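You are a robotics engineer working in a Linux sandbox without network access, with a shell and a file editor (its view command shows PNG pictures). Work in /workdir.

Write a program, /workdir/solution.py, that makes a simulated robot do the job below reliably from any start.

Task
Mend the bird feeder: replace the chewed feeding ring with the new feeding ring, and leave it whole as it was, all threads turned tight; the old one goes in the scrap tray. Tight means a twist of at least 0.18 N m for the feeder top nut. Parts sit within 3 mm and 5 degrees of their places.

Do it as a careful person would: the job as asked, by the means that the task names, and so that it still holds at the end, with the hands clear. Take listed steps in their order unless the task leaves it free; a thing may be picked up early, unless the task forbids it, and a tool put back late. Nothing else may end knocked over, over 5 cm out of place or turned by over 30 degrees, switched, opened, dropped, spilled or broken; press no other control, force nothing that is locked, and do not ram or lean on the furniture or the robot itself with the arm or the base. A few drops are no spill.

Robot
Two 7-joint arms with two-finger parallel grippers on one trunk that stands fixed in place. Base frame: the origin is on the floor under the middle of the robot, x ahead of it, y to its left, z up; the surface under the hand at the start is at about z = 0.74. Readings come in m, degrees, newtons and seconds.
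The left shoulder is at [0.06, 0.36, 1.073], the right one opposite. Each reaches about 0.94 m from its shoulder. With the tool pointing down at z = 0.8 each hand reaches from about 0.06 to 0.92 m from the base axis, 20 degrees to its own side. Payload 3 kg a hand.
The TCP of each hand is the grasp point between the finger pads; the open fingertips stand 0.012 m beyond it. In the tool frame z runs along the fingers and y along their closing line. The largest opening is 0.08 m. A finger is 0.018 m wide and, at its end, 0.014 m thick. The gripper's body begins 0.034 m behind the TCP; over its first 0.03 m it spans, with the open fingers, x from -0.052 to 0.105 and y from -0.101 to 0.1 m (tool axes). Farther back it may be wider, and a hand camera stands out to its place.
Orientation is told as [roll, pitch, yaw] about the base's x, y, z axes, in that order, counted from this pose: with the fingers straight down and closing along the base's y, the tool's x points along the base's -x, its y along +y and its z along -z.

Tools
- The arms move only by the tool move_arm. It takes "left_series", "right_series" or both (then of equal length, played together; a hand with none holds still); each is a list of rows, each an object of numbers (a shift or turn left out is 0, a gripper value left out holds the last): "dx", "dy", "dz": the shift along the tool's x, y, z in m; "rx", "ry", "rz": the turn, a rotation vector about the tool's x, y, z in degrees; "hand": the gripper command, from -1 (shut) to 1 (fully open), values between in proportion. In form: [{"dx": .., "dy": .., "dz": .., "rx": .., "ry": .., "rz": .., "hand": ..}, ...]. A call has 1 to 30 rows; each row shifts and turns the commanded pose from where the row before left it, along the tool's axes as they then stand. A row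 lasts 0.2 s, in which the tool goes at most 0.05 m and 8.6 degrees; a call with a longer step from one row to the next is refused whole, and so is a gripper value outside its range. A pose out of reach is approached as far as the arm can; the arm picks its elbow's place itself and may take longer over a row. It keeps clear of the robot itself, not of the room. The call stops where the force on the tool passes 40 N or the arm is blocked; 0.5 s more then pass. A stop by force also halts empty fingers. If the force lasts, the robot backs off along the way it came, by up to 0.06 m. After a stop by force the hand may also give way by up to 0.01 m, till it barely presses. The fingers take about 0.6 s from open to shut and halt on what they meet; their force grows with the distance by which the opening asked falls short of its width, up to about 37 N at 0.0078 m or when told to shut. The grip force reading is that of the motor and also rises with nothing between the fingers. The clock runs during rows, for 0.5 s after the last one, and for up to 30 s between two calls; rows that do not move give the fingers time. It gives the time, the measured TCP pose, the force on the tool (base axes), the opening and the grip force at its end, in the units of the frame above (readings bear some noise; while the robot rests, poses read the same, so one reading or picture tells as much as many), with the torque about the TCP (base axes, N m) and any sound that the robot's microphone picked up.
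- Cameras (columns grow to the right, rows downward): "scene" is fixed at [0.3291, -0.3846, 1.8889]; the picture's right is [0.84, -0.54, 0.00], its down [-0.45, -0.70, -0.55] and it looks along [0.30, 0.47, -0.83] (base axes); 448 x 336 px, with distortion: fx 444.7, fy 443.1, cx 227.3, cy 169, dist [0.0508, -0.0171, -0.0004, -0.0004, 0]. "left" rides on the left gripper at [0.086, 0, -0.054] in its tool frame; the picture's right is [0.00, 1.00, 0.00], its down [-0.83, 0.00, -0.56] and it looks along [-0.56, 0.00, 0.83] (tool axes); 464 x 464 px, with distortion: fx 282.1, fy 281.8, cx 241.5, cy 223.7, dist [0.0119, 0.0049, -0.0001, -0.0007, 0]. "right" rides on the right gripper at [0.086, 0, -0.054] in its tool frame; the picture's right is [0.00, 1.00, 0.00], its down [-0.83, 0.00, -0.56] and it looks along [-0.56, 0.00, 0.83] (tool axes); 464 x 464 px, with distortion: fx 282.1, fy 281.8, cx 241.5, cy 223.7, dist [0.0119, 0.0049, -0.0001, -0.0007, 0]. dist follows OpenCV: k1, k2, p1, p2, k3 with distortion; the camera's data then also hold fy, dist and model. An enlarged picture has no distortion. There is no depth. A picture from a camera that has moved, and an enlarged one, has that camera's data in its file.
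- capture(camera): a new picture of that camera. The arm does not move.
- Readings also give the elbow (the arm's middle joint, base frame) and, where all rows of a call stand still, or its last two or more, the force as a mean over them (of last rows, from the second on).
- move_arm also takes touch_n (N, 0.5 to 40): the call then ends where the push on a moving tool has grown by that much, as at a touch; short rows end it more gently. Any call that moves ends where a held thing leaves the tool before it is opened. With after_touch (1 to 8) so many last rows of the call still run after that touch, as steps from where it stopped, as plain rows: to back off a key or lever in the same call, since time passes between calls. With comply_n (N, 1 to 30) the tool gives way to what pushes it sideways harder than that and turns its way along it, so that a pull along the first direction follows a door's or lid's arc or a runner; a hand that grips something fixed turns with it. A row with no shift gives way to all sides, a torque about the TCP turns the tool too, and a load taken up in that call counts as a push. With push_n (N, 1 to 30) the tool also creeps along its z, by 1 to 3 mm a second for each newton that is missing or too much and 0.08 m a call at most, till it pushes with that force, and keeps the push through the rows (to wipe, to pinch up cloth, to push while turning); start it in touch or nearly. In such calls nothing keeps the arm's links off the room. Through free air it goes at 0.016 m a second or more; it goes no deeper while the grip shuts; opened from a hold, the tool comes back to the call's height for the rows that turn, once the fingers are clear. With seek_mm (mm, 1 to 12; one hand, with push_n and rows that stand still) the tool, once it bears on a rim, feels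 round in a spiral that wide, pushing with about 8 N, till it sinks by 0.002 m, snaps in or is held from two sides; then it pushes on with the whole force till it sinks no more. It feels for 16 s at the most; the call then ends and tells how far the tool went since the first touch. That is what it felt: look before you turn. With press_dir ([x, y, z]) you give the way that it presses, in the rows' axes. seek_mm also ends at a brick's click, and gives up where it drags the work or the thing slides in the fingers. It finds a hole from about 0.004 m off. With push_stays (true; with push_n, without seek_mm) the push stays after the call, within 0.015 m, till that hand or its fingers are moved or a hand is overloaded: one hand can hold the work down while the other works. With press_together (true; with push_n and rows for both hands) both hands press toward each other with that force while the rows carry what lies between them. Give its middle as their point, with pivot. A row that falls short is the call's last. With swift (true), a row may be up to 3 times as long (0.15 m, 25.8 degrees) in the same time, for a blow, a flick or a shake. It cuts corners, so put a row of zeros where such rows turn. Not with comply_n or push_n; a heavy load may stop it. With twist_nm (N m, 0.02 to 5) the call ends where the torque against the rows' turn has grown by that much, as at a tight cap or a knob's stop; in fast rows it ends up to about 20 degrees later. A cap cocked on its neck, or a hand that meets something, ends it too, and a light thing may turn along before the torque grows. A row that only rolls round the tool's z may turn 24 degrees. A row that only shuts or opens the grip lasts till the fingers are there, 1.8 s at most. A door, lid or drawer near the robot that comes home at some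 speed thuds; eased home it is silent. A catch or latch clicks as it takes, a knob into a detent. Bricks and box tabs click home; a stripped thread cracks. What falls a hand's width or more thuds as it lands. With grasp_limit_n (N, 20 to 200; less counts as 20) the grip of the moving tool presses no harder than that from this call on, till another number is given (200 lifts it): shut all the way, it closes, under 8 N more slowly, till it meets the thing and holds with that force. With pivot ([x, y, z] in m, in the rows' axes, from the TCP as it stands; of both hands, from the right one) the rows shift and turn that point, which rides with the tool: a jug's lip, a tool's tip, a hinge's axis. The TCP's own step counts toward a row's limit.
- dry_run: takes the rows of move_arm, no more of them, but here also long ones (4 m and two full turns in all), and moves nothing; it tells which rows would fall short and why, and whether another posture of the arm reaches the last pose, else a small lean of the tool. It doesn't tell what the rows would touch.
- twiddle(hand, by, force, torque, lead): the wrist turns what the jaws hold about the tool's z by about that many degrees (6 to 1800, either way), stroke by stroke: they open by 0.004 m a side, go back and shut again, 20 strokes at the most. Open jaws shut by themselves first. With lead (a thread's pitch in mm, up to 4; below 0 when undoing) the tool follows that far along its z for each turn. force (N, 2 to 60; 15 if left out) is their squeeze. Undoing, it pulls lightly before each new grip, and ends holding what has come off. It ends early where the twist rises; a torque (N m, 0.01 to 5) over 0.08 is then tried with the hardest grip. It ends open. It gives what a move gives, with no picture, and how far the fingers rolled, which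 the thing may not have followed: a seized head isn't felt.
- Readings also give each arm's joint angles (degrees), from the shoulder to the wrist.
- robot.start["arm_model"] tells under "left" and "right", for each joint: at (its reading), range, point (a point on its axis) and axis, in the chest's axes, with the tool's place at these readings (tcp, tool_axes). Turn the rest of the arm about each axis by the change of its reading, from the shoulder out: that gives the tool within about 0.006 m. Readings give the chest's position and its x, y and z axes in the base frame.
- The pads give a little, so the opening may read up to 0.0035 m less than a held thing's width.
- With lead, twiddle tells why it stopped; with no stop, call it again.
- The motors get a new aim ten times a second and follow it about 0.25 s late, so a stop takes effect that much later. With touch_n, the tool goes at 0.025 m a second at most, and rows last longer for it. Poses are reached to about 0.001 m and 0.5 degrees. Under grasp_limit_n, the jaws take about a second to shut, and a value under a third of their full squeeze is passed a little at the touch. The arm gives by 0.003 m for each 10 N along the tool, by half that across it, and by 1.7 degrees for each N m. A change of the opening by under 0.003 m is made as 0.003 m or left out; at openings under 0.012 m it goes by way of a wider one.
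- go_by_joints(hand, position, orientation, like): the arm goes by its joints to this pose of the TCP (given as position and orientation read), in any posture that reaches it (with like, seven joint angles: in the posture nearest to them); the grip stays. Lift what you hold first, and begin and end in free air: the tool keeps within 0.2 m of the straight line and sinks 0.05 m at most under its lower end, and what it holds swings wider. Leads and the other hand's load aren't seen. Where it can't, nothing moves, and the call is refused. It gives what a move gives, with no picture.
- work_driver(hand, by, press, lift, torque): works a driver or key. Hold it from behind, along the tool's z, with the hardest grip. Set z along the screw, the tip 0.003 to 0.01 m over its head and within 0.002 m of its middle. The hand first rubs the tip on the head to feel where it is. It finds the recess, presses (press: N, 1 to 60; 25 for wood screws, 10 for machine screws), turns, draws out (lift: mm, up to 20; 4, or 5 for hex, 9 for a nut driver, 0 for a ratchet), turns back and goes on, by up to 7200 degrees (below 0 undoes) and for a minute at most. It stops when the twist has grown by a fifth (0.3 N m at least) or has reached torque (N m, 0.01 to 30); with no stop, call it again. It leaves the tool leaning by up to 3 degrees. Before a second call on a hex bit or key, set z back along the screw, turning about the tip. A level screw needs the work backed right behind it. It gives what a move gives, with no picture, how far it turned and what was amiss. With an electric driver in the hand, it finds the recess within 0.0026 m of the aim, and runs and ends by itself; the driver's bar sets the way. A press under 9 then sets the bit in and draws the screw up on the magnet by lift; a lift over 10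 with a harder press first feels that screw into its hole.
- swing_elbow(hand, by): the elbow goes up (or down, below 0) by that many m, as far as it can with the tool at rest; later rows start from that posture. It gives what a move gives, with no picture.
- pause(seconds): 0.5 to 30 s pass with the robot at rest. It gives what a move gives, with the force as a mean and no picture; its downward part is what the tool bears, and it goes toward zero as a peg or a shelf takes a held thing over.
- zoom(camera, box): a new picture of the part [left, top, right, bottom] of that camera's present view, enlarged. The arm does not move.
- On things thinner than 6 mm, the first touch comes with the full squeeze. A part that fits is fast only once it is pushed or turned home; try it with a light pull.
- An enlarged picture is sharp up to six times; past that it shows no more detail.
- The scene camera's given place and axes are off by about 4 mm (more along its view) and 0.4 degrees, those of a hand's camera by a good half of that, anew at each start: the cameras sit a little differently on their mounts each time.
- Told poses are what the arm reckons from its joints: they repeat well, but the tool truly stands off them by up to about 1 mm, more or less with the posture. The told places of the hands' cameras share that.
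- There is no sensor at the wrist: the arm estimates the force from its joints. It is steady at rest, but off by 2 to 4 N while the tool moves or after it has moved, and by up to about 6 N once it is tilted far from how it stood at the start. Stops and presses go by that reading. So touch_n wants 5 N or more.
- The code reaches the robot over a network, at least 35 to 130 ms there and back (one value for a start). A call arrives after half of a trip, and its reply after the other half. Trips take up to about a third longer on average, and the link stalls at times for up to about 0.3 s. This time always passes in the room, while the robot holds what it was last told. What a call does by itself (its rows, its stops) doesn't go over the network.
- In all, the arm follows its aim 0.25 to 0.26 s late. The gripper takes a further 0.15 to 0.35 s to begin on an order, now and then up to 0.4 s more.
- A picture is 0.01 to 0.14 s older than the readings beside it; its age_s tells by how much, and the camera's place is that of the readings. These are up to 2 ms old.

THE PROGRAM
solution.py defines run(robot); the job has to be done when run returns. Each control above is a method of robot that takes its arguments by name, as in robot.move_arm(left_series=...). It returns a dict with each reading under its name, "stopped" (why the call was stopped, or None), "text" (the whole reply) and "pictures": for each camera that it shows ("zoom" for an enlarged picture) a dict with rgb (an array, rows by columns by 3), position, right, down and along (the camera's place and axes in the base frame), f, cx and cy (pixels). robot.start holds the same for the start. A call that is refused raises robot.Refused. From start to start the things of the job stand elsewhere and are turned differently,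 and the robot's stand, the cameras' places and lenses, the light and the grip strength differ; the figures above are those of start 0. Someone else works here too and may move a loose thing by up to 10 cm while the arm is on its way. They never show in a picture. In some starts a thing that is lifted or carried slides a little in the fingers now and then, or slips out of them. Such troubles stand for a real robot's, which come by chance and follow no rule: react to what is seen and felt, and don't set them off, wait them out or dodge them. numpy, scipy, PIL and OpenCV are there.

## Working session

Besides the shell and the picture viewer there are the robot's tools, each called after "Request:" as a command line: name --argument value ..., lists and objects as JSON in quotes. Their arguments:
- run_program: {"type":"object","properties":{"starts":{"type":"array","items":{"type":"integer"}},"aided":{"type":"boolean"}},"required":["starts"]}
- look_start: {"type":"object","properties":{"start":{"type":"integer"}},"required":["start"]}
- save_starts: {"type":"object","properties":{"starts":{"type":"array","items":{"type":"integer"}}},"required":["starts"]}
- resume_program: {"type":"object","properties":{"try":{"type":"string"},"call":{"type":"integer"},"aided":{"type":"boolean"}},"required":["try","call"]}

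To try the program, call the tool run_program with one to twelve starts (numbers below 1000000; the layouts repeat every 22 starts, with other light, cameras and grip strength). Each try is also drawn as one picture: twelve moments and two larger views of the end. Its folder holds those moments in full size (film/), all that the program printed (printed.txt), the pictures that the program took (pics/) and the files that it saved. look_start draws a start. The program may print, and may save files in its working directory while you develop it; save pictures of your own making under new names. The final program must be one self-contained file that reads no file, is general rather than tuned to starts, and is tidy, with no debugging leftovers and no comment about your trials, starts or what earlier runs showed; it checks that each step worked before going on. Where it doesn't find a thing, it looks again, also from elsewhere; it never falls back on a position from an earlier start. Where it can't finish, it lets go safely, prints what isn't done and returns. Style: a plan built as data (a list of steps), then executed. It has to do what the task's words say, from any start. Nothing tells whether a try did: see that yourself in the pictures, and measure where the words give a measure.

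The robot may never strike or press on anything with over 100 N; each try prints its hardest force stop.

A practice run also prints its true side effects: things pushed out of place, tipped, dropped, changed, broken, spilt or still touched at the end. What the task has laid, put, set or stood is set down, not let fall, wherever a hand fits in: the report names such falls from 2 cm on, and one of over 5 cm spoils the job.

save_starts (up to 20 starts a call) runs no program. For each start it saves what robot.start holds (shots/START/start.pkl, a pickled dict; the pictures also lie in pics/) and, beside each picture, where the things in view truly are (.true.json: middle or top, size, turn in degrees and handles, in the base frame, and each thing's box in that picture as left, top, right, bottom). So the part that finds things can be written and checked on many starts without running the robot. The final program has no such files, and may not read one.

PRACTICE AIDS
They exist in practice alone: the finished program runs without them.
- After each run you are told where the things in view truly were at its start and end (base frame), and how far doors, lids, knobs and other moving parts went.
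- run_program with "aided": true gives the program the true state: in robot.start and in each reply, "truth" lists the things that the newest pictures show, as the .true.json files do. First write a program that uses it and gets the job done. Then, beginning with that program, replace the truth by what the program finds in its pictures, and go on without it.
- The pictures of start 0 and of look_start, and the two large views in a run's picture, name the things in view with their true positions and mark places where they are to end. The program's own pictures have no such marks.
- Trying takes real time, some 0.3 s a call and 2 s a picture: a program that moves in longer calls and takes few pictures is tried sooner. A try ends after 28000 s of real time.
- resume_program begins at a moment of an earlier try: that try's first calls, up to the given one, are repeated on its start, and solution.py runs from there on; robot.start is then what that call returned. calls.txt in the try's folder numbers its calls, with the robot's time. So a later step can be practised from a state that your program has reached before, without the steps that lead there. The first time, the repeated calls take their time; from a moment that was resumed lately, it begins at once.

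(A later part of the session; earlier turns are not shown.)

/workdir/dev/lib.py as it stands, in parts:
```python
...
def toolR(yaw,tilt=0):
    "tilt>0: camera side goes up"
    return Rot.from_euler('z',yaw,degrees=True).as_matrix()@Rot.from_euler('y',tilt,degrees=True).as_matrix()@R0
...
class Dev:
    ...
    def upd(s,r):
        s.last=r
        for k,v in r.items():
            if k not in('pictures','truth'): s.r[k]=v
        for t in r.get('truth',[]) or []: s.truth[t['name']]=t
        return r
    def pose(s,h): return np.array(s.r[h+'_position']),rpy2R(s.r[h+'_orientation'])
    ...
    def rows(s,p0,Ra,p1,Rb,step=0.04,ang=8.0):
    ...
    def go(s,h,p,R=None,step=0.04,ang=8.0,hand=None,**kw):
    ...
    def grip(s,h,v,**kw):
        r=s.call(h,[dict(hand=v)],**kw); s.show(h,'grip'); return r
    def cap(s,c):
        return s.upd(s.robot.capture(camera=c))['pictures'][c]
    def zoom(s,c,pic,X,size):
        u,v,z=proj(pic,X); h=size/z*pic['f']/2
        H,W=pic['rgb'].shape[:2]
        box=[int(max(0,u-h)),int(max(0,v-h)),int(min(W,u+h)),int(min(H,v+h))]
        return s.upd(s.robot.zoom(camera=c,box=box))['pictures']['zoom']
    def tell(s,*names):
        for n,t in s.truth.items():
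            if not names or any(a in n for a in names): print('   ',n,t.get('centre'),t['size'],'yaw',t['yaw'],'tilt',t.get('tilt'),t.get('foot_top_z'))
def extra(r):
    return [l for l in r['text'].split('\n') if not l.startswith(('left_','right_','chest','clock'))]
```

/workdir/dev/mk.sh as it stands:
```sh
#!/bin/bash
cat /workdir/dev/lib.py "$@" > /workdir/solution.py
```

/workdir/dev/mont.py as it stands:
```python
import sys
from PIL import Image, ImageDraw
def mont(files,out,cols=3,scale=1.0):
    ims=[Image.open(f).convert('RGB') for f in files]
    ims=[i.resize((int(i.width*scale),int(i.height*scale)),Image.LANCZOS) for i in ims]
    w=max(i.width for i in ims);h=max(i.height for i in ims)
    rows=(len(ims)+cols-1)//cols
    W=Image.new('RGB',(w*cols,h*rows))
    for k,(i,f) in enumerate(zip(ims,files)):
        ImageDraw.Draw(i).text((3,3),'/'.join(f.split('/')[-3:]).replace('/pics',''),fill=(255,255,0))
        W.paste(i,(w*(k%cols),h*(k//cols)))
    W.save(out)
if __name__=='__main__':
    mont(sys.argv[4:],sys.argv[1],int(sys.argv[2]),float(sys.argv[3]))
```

View /workdir/dev/m.png

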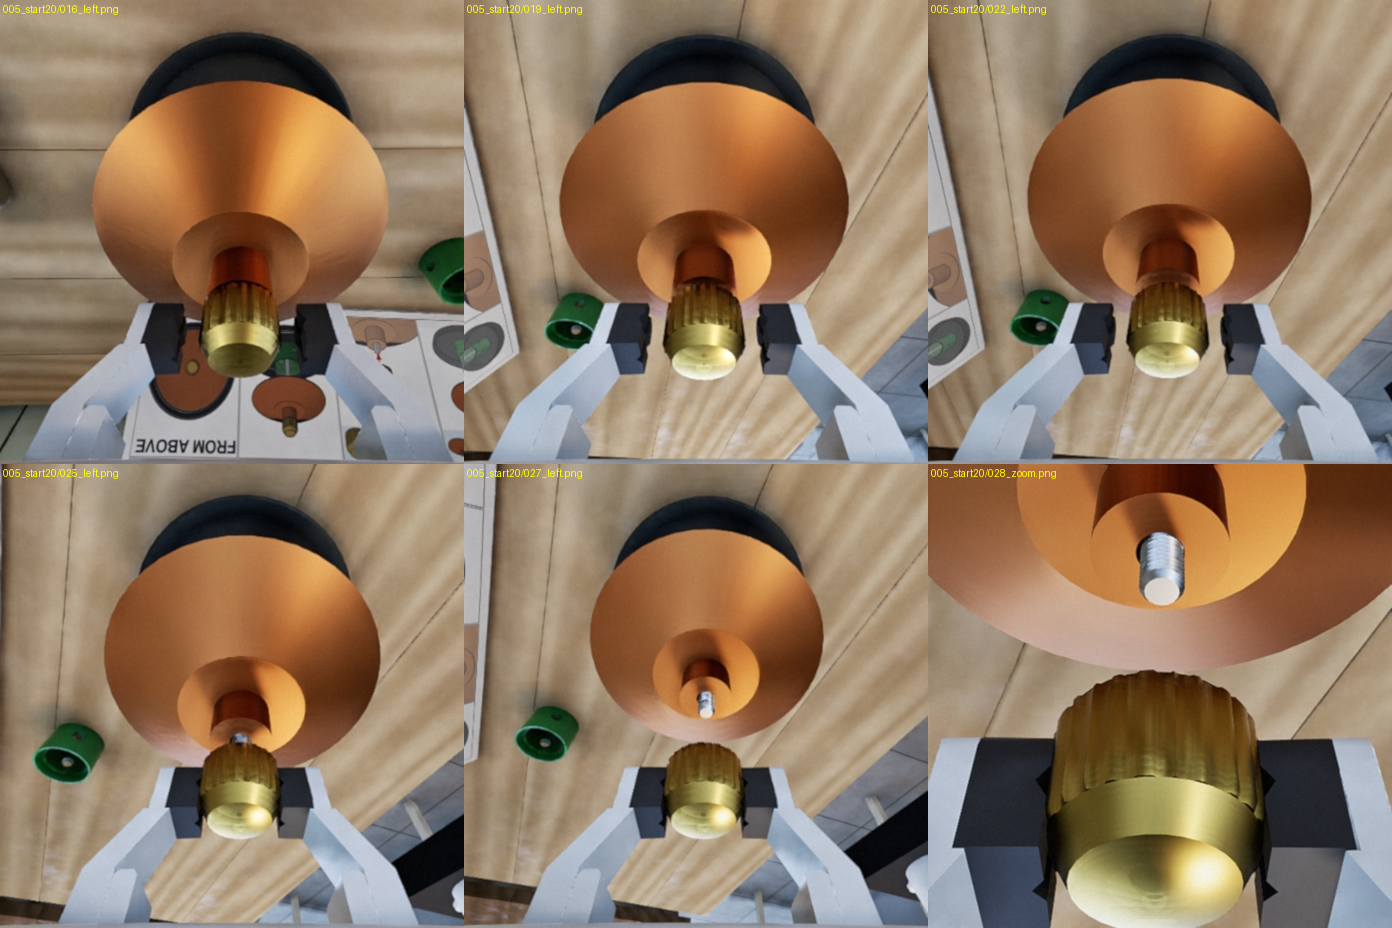

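```bash
cd /workdir; cat > dev/e3.py <<'EOF'
def run(robot):
    d=Dev(robot); h='left'
    d.cap(h)
    c=np.array([0.661,0.086,0])
    d.go(h,[0.6,0.2,0.96],toolR(0))
    d.go(h,[0.56,0.22,0.77],toolR(0))
    r=d.go(h,[0.56,0.22,0.745],toolR(0),step=0.003,touch_n=6); print(extra(r))
    d.grip(h,0.3)
    d.go(h,[0.56,0.22,0.80]); p=d.cap(h); d.zoom(h,p,[0.56,0.22,0.75],0.06); d.tell('nut')
    d.go(h,[0.56,0.22,0.96])
    d.go(h,c+[0,0,0.93],toolR(0)); p=d.cap(h); d.zoom(h,p,c+[0,0,0.885],0.06)
    d.go(h,c+[0,0,0.882],toolR(0),step=0.01)
    d.grip(h,-1); p=d.cap(h)
    d.go(h,c+[0,0,0.96],toolR(0),step=0.01); p=d.cap(h); d.tell()
    d.go(h,[0.58,0.38,0.96],toolR(0))
    d.go(h,[0.58,0.38,0.80],toolR(0))
    r=d.go(h,[0.58,0.38,0.765],toolR(0),step=0.003,touch_n=6); print(extra(r))
    d.grip(h,0.3)
    d.go(h,[0.58,0.38,0.96],hand=1); p=d.cap(h)
    d.go(h,c+[0,0,0.93],toolR(0)); p=d.cap(h); d.zoom(h,p,c+[0,0,0.86],0.09); d.tell()
    d.go(h,c+[-0.16,0,0.93],toolR(0)); p=d.cap(h); d.zoom(h,p,c+[0,0,0.83],0.18); d.zoom(h,p,c+[0,0,0.86],0.08)
    p=d.cap('scene'); d.zoom('scene',p,c+[0,0,0.82],0.2)
EOF
dev/mk.sh dev/e3.py
```

```text
(no output)
```

Request:
resume_program --try "runs/005_start20" --call 22 --aided true

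```text
start 20: the program ran to its end; ended at 274 s after 32 calls; force stops 0; side effects: none; picture: runs/006_start20/film.png
truly, at the start (base frame, m): bird feeder dish middle [0.665, 0.083, 0.821], turned -114.0 degrees; new feeding ring middle [0.775, 0.295, 0.758], turned -99.0 degrees; seed tube middle [0.665, 0.083, 0.816], turned -114.0 degrees; feeder roof middle [0.665, 0.083, 0.868], turned -114.0 degrees; feeder top nut middle [0.665, 0.083, 0.902], turned -114.0 degrees; chewed feeding ring middle [0.665, 0.083, 0.766], turned -114.0 degrees; feeder scrap top [0.65, -0.18, 0.744], turned -90.0 degrees; scrap tray middle [0.65, -0.18, 0.755], turned -90.0 degrees; bird feeder leaflet middle [0.945, 0.178, 0.873], turned -93.0 degrees
truly, at the end (base frame, m): bird feeder dish middle [0.661, 0.087, 0.821], turned -46.0 degrees; new feeding ring middle [0.775, 0.295, 0.758], turned -99.0 degrees; seed tube middle [0.661, 0.087, 0.816], turned -46.0 degrees; tube collar middle [0.661, 0.087, 0.859], turned -44.0 degrees; feeder roof middle [0.579, 0.38, 0.762], turned -45.0 degrees; feeder top nut middle [0.557, 0.22, 0.752], turned 17.0 degrees; chewed feeding ring middle [0.661, 0.087, 0.766], turned -46.0 degrees; feeder scrap top [0.65, -0.18, 0.744], turned -90.0 degrees; scrap tray middle [0.65, -0.18, 0.755], turned -90.0 degrees
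 [0.5817, 0.3795, 0.9603] [0.2, 0.3, 0.0] F [0.6, -0.7, -1.2] T [-0.06, 0.16, 0.0] w 0.0242 40.9 q [39.3, 5.8, -41.6, 130.8, 5.1, 45.2, -5.8] 
go [0.58 0.38 0.8 ] t=261.8 left [0.5798, 0.3807, 0.8004] [-0.1, 0.0, -0.1] F [-0.2, 1.3, -1.8] T [-0.23, -0.02, 0.12] w 0.0242 41.2 q [29.9, 28.2, -29.0, 131.1, 30.6, 27.0, -23.9] 
go [0.58  0.38  0.765] t=264.3 left [0.5805, 0.3801, 0.7773] [-0.1, -0.1, -0.1] F [-0.3, 0.2, 0.4] T [-0.05, -0.04, 0.12] w 0.0242 40.7 q [27.6, 31.5, -26.0, 129.9, 33.1, 24.8, -25.7] STOP:stopped in row 10 (left hand): the force on the tool changed by as much as was asked; the commanded pose now lies on the row's line, as far along as the tool got
["left joints allow a turn about the tool's z of: [250.0, -160.0]", "stopped in row 10 (left hand): the force on the tool changed by as much as was asked; the commanded pose now lies on the row's line, as far along as the tool got"]
grip t=265.5 left [0.5805, 0.3801, 0.7773] [-0.1, -0.1, -0.1] F [0.0, 0.4, 0.3] T [-0.1, 0.02, 0.11] w 0.0519 0.1 q [27.6, 31.5, -26.0, 130.0, 33.2, 24.8, -25.7] 
go [0.58 0.38 0.96] t=267.8 left [0.58, 0.3788, 0.9601] [-0.1, -0.1, -0.1] F [-0.3, 0.3, -0.6] T [-0.14, -0.06, -0.06] w 0.08 0.1 q [39.6, 5.3, -41.9, 131.5, 5.1, 44.6, -5.8] 
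go [0.661 0.086 0.93 ] t=270.8 left [0.661, 0.0874, 0.9283] [-0.1, -0.1, -0.1] F [0.0, 0.2, -0.3] T [0.05, -0.07, 0.09] w 0.08 0.0 q [50.1, 31.6, -29.4, 100.4, 18.9, 52.8, 12.8] 
    bird feeder dish [0.661, 0.087, 0.821] [0.166, 0.17, 0.161] yaw -46.0 tilt 0 [0.74, 0.901]
    new feeding ring [0.775, 0.295, 0.758] [0.055, 0.055, 0.036] yaw -99.0 tilt 0 [0.74, 0.776]
    seed tube [0.661, 0.087, 0.816] [0.047, 0.047, 0.08] yaw -46.0 tilt 0 [0.776, 0.856]
    feeder roof [0.579, 0.38, 0.762] [0.137, 0.137, 0.044] yaw -45.0 tilt 0 [0.74, 0.784]
    feeder top nut [0.557, 0.22, 0.752] [0.028, 0.028, 0.024] yaw 17.0 tilt 0 [0.74, 0.764]
    chewed feeding ring [0.661, 0.087, 0.766] [0.055, 0.055, 0.036] yaw -46.0 tilt 0 [0.748, 0.784]
    feeder scrap None [0.124, 0.104] yaw -90.0 tilt None None
    bird feeder leaflet [0.945, 0.178, 0.873] [0.42, 0.193, 0.265] yaw -93.0 tilt 0 [0.74, 1.005]
    scrap tray [0.65, -0.18, 0.755] [0.13, 0.11, 0.03] yaw -90.0 tilt 0 [0.74, 0.77]
    tube collar [0.661, 0.087, 0.859] [0.051, 0.054, 0.018] yaw -44.0 tilt 0 [0.85, 0.868]
go [0.501 0.086 0.93 ] t=273.2 left [0.5004, 0.0855, 0.9308] [0.2, 0.0, -0.1] F [0.4, 0.0, 0.1] T [-0.06, -0.06, 0.0] w 0.08 0.0 q [63.1, 8.0, -31.1, 132.7, 6.1, 40.7, 27.5]
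```

```bash
cd /workdir; grep -v '^    ' runs/006_start20/printed.txt | cut -c1-175 | head -14; python3 dev/mont.py dev/m.png 4 1 $(ls runs/006_start20/pics/*.png | tail -n 12)
```

```text
go [0.6  0.2  0.96] t=242.2 left [0.6002, 0.1999, 0.9596] [0.0, -0.2, 0.3] F [-0.3, -1.9, -0.5] T [0.12, -0.18, 0.0] w 0.0257 41.2 q [51.3, 12.8, -35.6, 122.6, 10.0, 47.3, 9.8
go [0.56 0.22 0.77] t=243.7 left [0.5596, 0.2197, 0.7709] [0.0, -0.1, -0.2] F [-1.2, 0.7, 0.2] T [-0.1, -0.12, 0.01] w 0.0257 41.3 q [41.7, 31.5, -22.3, 130.2, 30.4, 23.1, -6.
go [0.56  0.22  0.745] t=245.9 left [0.5593, 0.22, 0.7546] [0.0, 0.0, -0.2] F [-0.3, -0.2, 0.0] T [-0.13, -0.11, 0.24] w 0.0257 40.9 q [41.2, 33.9, -21.4, 129.3, 33.0, 22.0, -
["left joints allow a turn about the tool's z of: [270.0, -150.0]", "stopped in row 8 (left hand): the force on the tool changed by as much as was asked; the commanded pose no
grip t=247.1 left [0.5592, 0.22, 0.7546] [0.0, 0.0, -0.2] F [0.5, -0.3, 0.0] T [-0.12, -0.05, 0.22] w 0.0519 0.1 q [41.2, 34.0, -21.4, 129.3, 33.0, 22.0, -8.0] 
go [0.56 0.22 0.8 ] t=248.0 left [0.5603, 0.2204, 0.8] [0.0, 0.0, -0.2] F [0.5, 0.4, -0.7] T [-0.15, 0.04, -0.1] w 0.0519 0.1 q [45.0, 27.4, -26.4, 131.5, 27.6, 26.2, -4.1] 
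go [0.56 0.22 0.96] t=249.7 left [0.5603, 0.22, 0.9606] [0.0, 0.0, -0.2] F [-0.1, 0.7, -0.5] T [-0.12, 0.13, -0.18] w 0.0519 0.1 q [53.4, 4.6, -37.9, 131.7, 4.0, 44.7, 12.6] 
go [0.661 0.086 0.93 ] t=251.3 left [0.6613, 0.0851, 0.9297] [0.2, 0.3, -0.1] F [0.5, 0.2, 0.2] T [-0.15, -0.02, 0.0] w 0.0519 0.1 q [49.1, 31.6, -28.1, 99.7, 17.8, 53.5, 13.7
go [0.661 0.086 0.882] t=253.0 left [0.6613, 0.0862, 0.8835] [-0.3, -0.1, 0.4] F [-2.0, 1.6, 4.1] T [-0.02, -0.02, 0.21] w 0.0519 0.0 q [48.8, 35.7, -27.4, 101.0, 21.3, 48.3, 
grip t=254.3 left [0.6614, 0.0862, 0.8835] [-0.1, -0.3, 0.2] F [1.4, -0.2, 4.5] T [-0.05, 0.06, -0.05] w 0.0238 40.7 q [48.9, 35.6, -27.5, 101.1, 21.1, 48.1, 11.8] 
go [0.661 0.086 0.96 ] t=256.5 left [0.6609, 0.0869, 0.959] [-0.3, 0.2, 0.2] F [0.7, 0.5, -1.5] T [-0.22, 0.03, -0.12] w 0.0242 41.5 q [49.8, 29.0, -29.3, 99.2, 17.0, 56.3, 14
go [0.58 0.38 0.96] t=259.5 left [0.5817, 0.3795, 0.9603] [0.2, 0.3, 0.0] F [0.6, -0.7, -1.2] T [-0.06, 0.16, 0.0] w 0.0242 40.9 q [39.3, 5.8, -41.6, 130.8, 5.1, 45.2, -5.8] 
go [0.58 0.38 0.8 ] t=261.8 left [0.5798, 0.3807, 0.8004] [-0.1, 0.0, -0.1] F [-0.2, 1.3, -1.8] T [-0.23, -0.02, 0.12] w 0.0242 41.2 q [29.9, 28.2, -29.0, 131.1, 30.6, 27.0, -
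go [0.58  0.38  0.765] t=264.3 left [0.5805, 0.3801, 0.7773] [-0.1, -0.1, -0.1] F [-0.3, 0.2, 0.4] T [-0.05, -0.04, 0.12] w 0.0242 40.7 q [27.6, 31.5, -26.0, 129.9, 33.1, 24.8
```

View /workdir/dev/m.png

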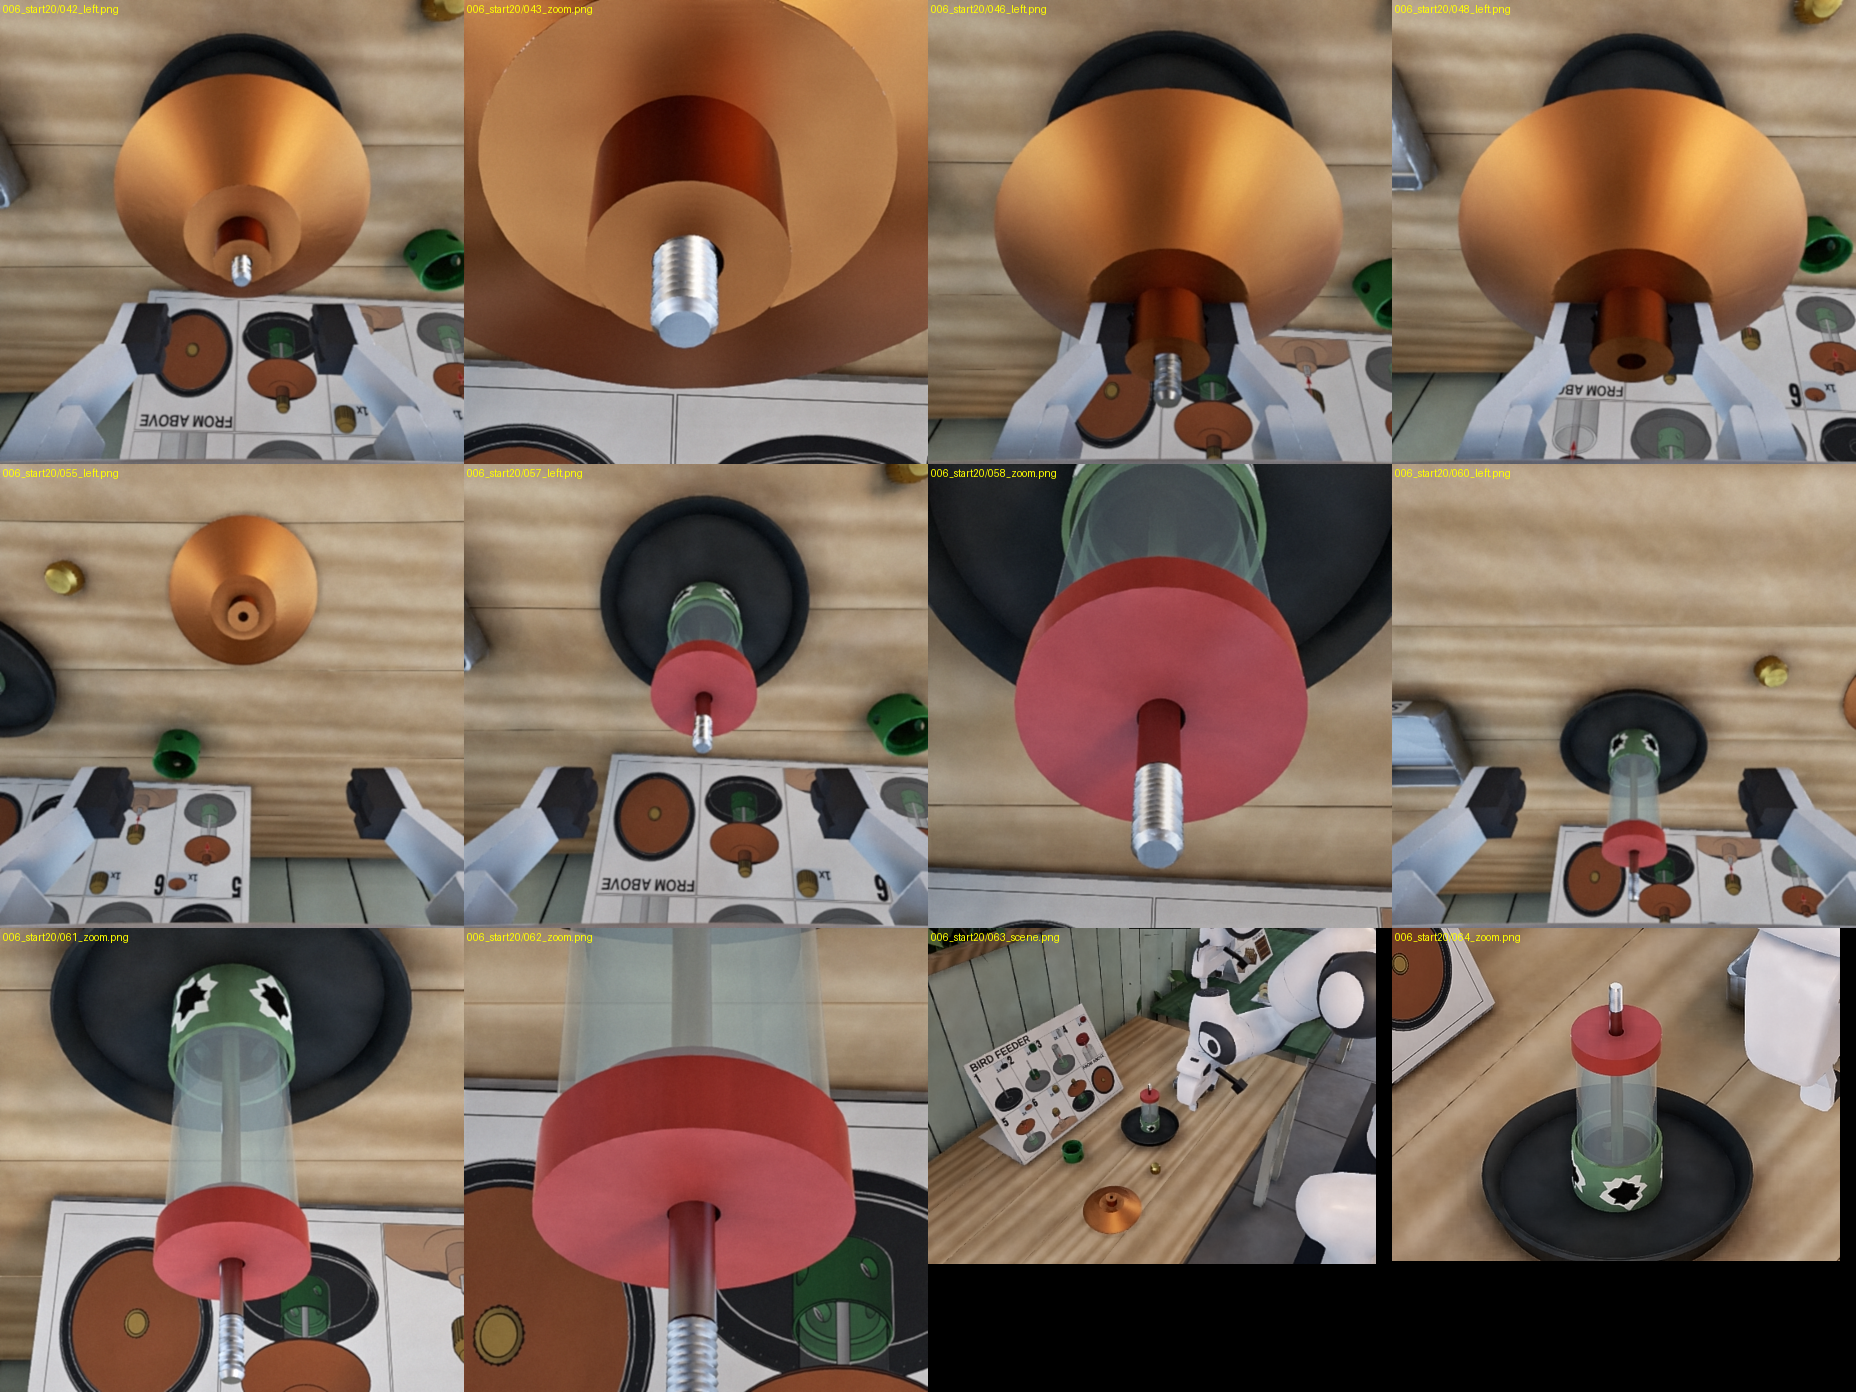

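```bash
cd /workdir; cat > dev/e4.py <<'EOF'
def run(robot):
    d=Dev(robot); h='left'
    d.go('left',[0.5,0.12,1.0],toolR(90))
    d.go('right',[0.55,-0.2,1.1],toolR(90,-30))
    r=d.upd(robot.dry_run(right_series=d.rows(*d.pose('right'),np.array([0.5,-0.18,1.10]),toolR(90,-56),step=1,ang=90))); print(r['text'])
    d.go('right',[0.5,-0.18,1.15],toolR(90,-56))
    d.go('left',[0.5,0.12,1.0],toolR(0))
    p=d.cap('right'); d.zoom('right',p,[0.48,0.12,1.05],0.22); d.zoom('right',p,[0.48,0.2,1.15],0.5)
    d.go('left',[0.5,0.12,1.0],toolR(90))
    p=d.cap('right'); d.zoom('right',p,[0.5,0.1,1.05],0.26)
EOF
dev/mk.sh dev/e4.py
```

```text
(no output)
```

Request:
run_program --starts '[20]' --aided true

```text
start 20: the program ran to its end; ended at 14 s after 11 calls; force stops 0; side effects: none; picture: runs/007_start20/film.png
truly, at the start (base frame, m): bird feeder dish middle [0.665, 0.083, 0.821], turned -114.0 degrees; new feeding ring middle [0.775, 0.295, 0.758], turned -99.0 degrees; seed tube middle [0.665, 0.083, 0.816], turned -114.0 degrees; feeder roof middle [0.665, 0.083, 0.868], turned -114.0 degrees; feeder top nut middle [0.665, 0.083, 0.902], turned -114.0 degrees; chewed feeding ring middle [0.665, 0.083, 0.766], turned -114.0 degrees; feeder scrap top [0.65, -0.18, 0.744], turned -90.0 degrees; scrap tray middle [0.65, -0.18, 0.755], turned -90.0 degrees; bird feeder leaflet middle [0.945, 0.178, 0.873], turned -93.0 degrees
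truly, at the end (base frame, m): bird feeder dish middle [0.665, 0.083, 0.821], turned -114.0 degrees; new feeding ring middle [0.775, 0.295, 0.758], turned -99.0 degrees; seed tube middle [0.665, 0.083, 0.816], turned -114.0 degrees; feeder roof middle [0.665, 0.083, 0.868], turned -114.0 degrees; feeder top nut middle [0.665, 0.083, 0.902], turned -114.0 degrees; chewed feeding ring middle [0.665, 0.083, 0.766], turned -114.0 degrees; feeder scrap top [0.65, -0.18, 0.744], turned -90.0 degrees; scrap tray middle [0.65, -0.18, 0.755], turned -90.0 degrees
go [0.5  0.12 1.  ] t=3.0 left [0.5001, 0.1198, 0.9995] [0.0, -0.3, 90.1] F [-0.5, -0.6, 0.0] T [0.21, -0.1, 0.01] w 0.08 0.0 q [14.4, -2.8, 14.2, 133.0, 0.5, 49.7, 118.3] 
go [ 0.55 -0.2   1.1 ] t=6.0 right [0.5497, -0.2002, 1.1001] [-0.2, -30.3, 90.2] F [2.8, -0.4, -1.7] T [0.13, 0.33, 0.11] w 0.08 0.1 q [7.9, -9.1, 1.4, 128.0, 35.0, 60.7, -98.2] 
every row is in reach
go [ 0.5  -0.18  1.15] t=7.6 right [0.5003, -0.1799, 1.1499] [-0.2, -55.8, 89.8] F [1.5, -2.1, -1.8] T [0.21, 0.16, 0.08] w 0.08 0.1 q [9.8, -18.2, -4.8, 136.1, 59.5, 69.8, -110.8] 
go [0.5  0.12 1.  ] t=10.6 left [0.4998, 0.1198, 0.9998] [-0.1, 0.0, -0.1] F [-0.5, 0.1, 0.3] T [-0.04, -0.03, -0.02] w 0.08 0.0 q [16.4, -2.9, 12.1, 133.2, 0.9, 49.6, 27.9] 
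go [0.5  0.12 1.  ] t=13.8 left [0.4998, 0.12, 0.9997] [-0.1, -0.2, 90.3] F [0.3, -0.5, 1.4] T [0.1, -0.05, 0.07] w 0.08 0.1 q [14.0, -2.9, 14.6, 133.1, 0.7, 49.7, 118.5]
```

```bash
cd /workdir; python3 dev/mont.py dev/m.png 3 1.3 $(ls runs/007_start20/pics/*.png | tail -n 5)
```

```text
(no output)
```

View /workdir/dev/m.png

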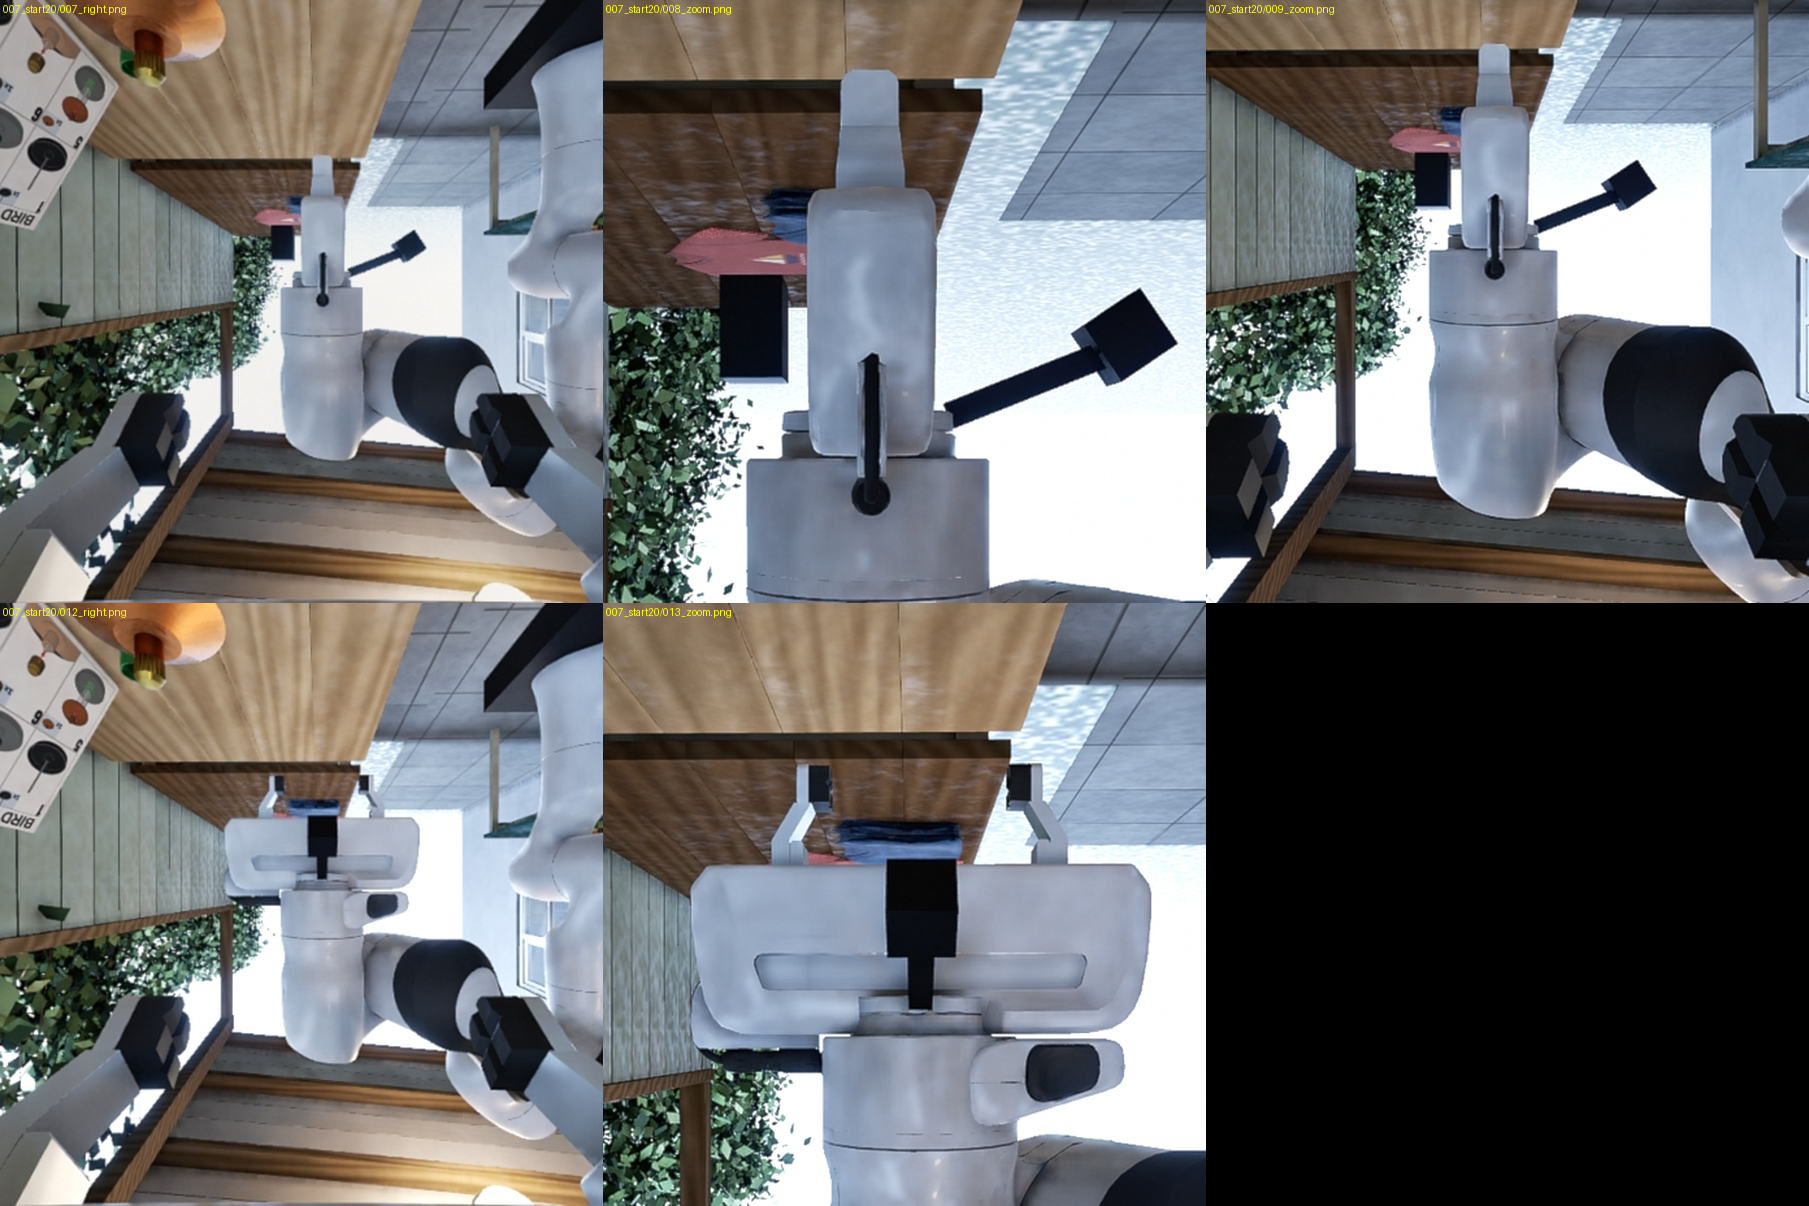

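```bash
cd /workdir; cat > dev/geo.py <<'EOF'
import json,numpy as np,cv2
from PIL import Image
np.set_printoptions(precision=4,suppress=True,linewidth=200)
def load(base):
    p=json.load(open(base+'.json'))
    for k in('position','right','down','along','dist'):
        if k in p: p[k]=np.array(p[k],float)
    p['rgb']=np.array(Image.open(base+'.png').convert('RGB')); return p
def ray(p,u,v):
    return p['along']+p['right']*(u-p['cx'])/p['f']+p['down']*(v-p['cy'])/p.get('fy',p['f'])
def onplane(p,u,v,n,d):
    r=ray(p,u,v); n=np.array(n,float); return p['position']+r*(d-n@p['position'])/(n@r)
EOF
cd dev; python3 -c "
from geo import *
p=load('../runs/007_start20/pics/008_zoom'); print(p['position'])
def t(name,X,Y,y=0):
    P=onplane(p,(X-603)/1.3,Y/1.3,[0,1,0],0.1198+y); print(name, 'x %.4f z %.4f'%(0.4998-P[0],0.9998-P[2]))
t('tip',841,70,-0.047);t('tip',898,70,-0.047)
t('body',808,190,-0.095);t('body',936,195,-0.095)
t('box',720,275,-0.02);t('box',720,380,-0.02);t('box',787,380,-0.02)
for a in [(1141,289),(1178,342),(1114,386),(1072,334),(1085,327),(1120,381)]: t('cam',*a,-0.014)
t('stick',946,402);t('stick',955,425);t('stick',1090,347)
t('l7',747,460);t('l7',989,460)
p=load('../runs/007_start20/pics/013_zoom')
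def t(name,X,Y,x=0):
    P=onplane(p,(X-603)/1.3,(Y-603)/1.3,[0,1,0],0.12-x); print(name, 'y %.4f z %.4f'%(0.4998-P[0],0.9997-P[2]))
t('cam',887,859,0.1);t('cam',957,859,0.1);t('body',692,890,0.01);t('body',1150,885,0.01);t('front',720,865,0.018);t('finger',772,862);t('finger',1068,862);t('ftip',797,765);t('ftip',832,765);t('ftip',1007,765);t('ftip',1042,765)
t('knob',1124,1060,0.03);t('back',700,1048)
"
```

```text
[ 0.5001 -0.2731  1.1096]
tip x -0.0037 z 0.0179
tip x 0.0145 z 0.0179
body x -0.0123 z -0.0330
body x 0.0230 z -0.0344
box x -0.0458 z -0.0430
box x -0.0458 z -0.0794
box x -0.0226 z -0.0794
cam x 0.1013 z -0.0468
cam x 0.1143 z -0.0654
cam x 0.0919 z -0.0809
cam x 0.0771 z -0.0626
cam x 0.0817 z -0.0602
cam x 0.0940 z -0.0791
stick x 0.0342 z -0.0857
stick x 0.0375 z -0.0941
stick x 0.0865 z -0.0656
l7 x -0.0383 z -0.1069
l7 x 0.0499 z -0.1068
cam y -0.0068 z -0.0472
cam y 0.0169 z -0.0472
body y -0.0952 z -0.0417
body y 0.1075 z -0.0395
front y -0.0811 z -0.0323
finger y -0.0613 z -0.0272
finger y 0.0732 z -0.0272
ftip y -0.0499 z 0.0169
ftip y -0.0340 z 0.0169
ftip y 0.0455 z 0.0168
ftip y 0.0613 z 0.0168
knob y 0.0911 z -0.1165
back y -0.0939 z -0.1118
```

```bash
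cd /workdir; cat > dev/e5.py <<'EOF'
def run(robot):
    d=Dev(robot); h='left'; d.tell('new','dish','roof')
    c=np.array(d.truth['new feeding ring']['centre']); f=np.array(d.truth['bird feeder dish']['centre'])
    d.zoom('scene',robot.start['pictures']['scene'],c,0.16)
    d.go(h,[c[0]-0.22,c[1],0.95],toolR(0,0))
    d.go(h,[c[0]-0.15,c[1],0.86],toolR(0,-20))
    p=d.cap(h); d.zoom(h,p,c,0.12); d.tell('new','dish')
    d.go(h,[c[0]-0.15,c[1],0.98],toolR(0,0))
    s=np.sign(c[1]-f[1])
    d.go(h,[c[0],c[1]+s*0.03,0.98],toolR(-s*60,0))
    p=d.cap(h); d.zoom(h,p,c,0.12); d.tell('new','dish')
EOF
dev/mk.sh dev/e5.py
```

```text
(no output)
```

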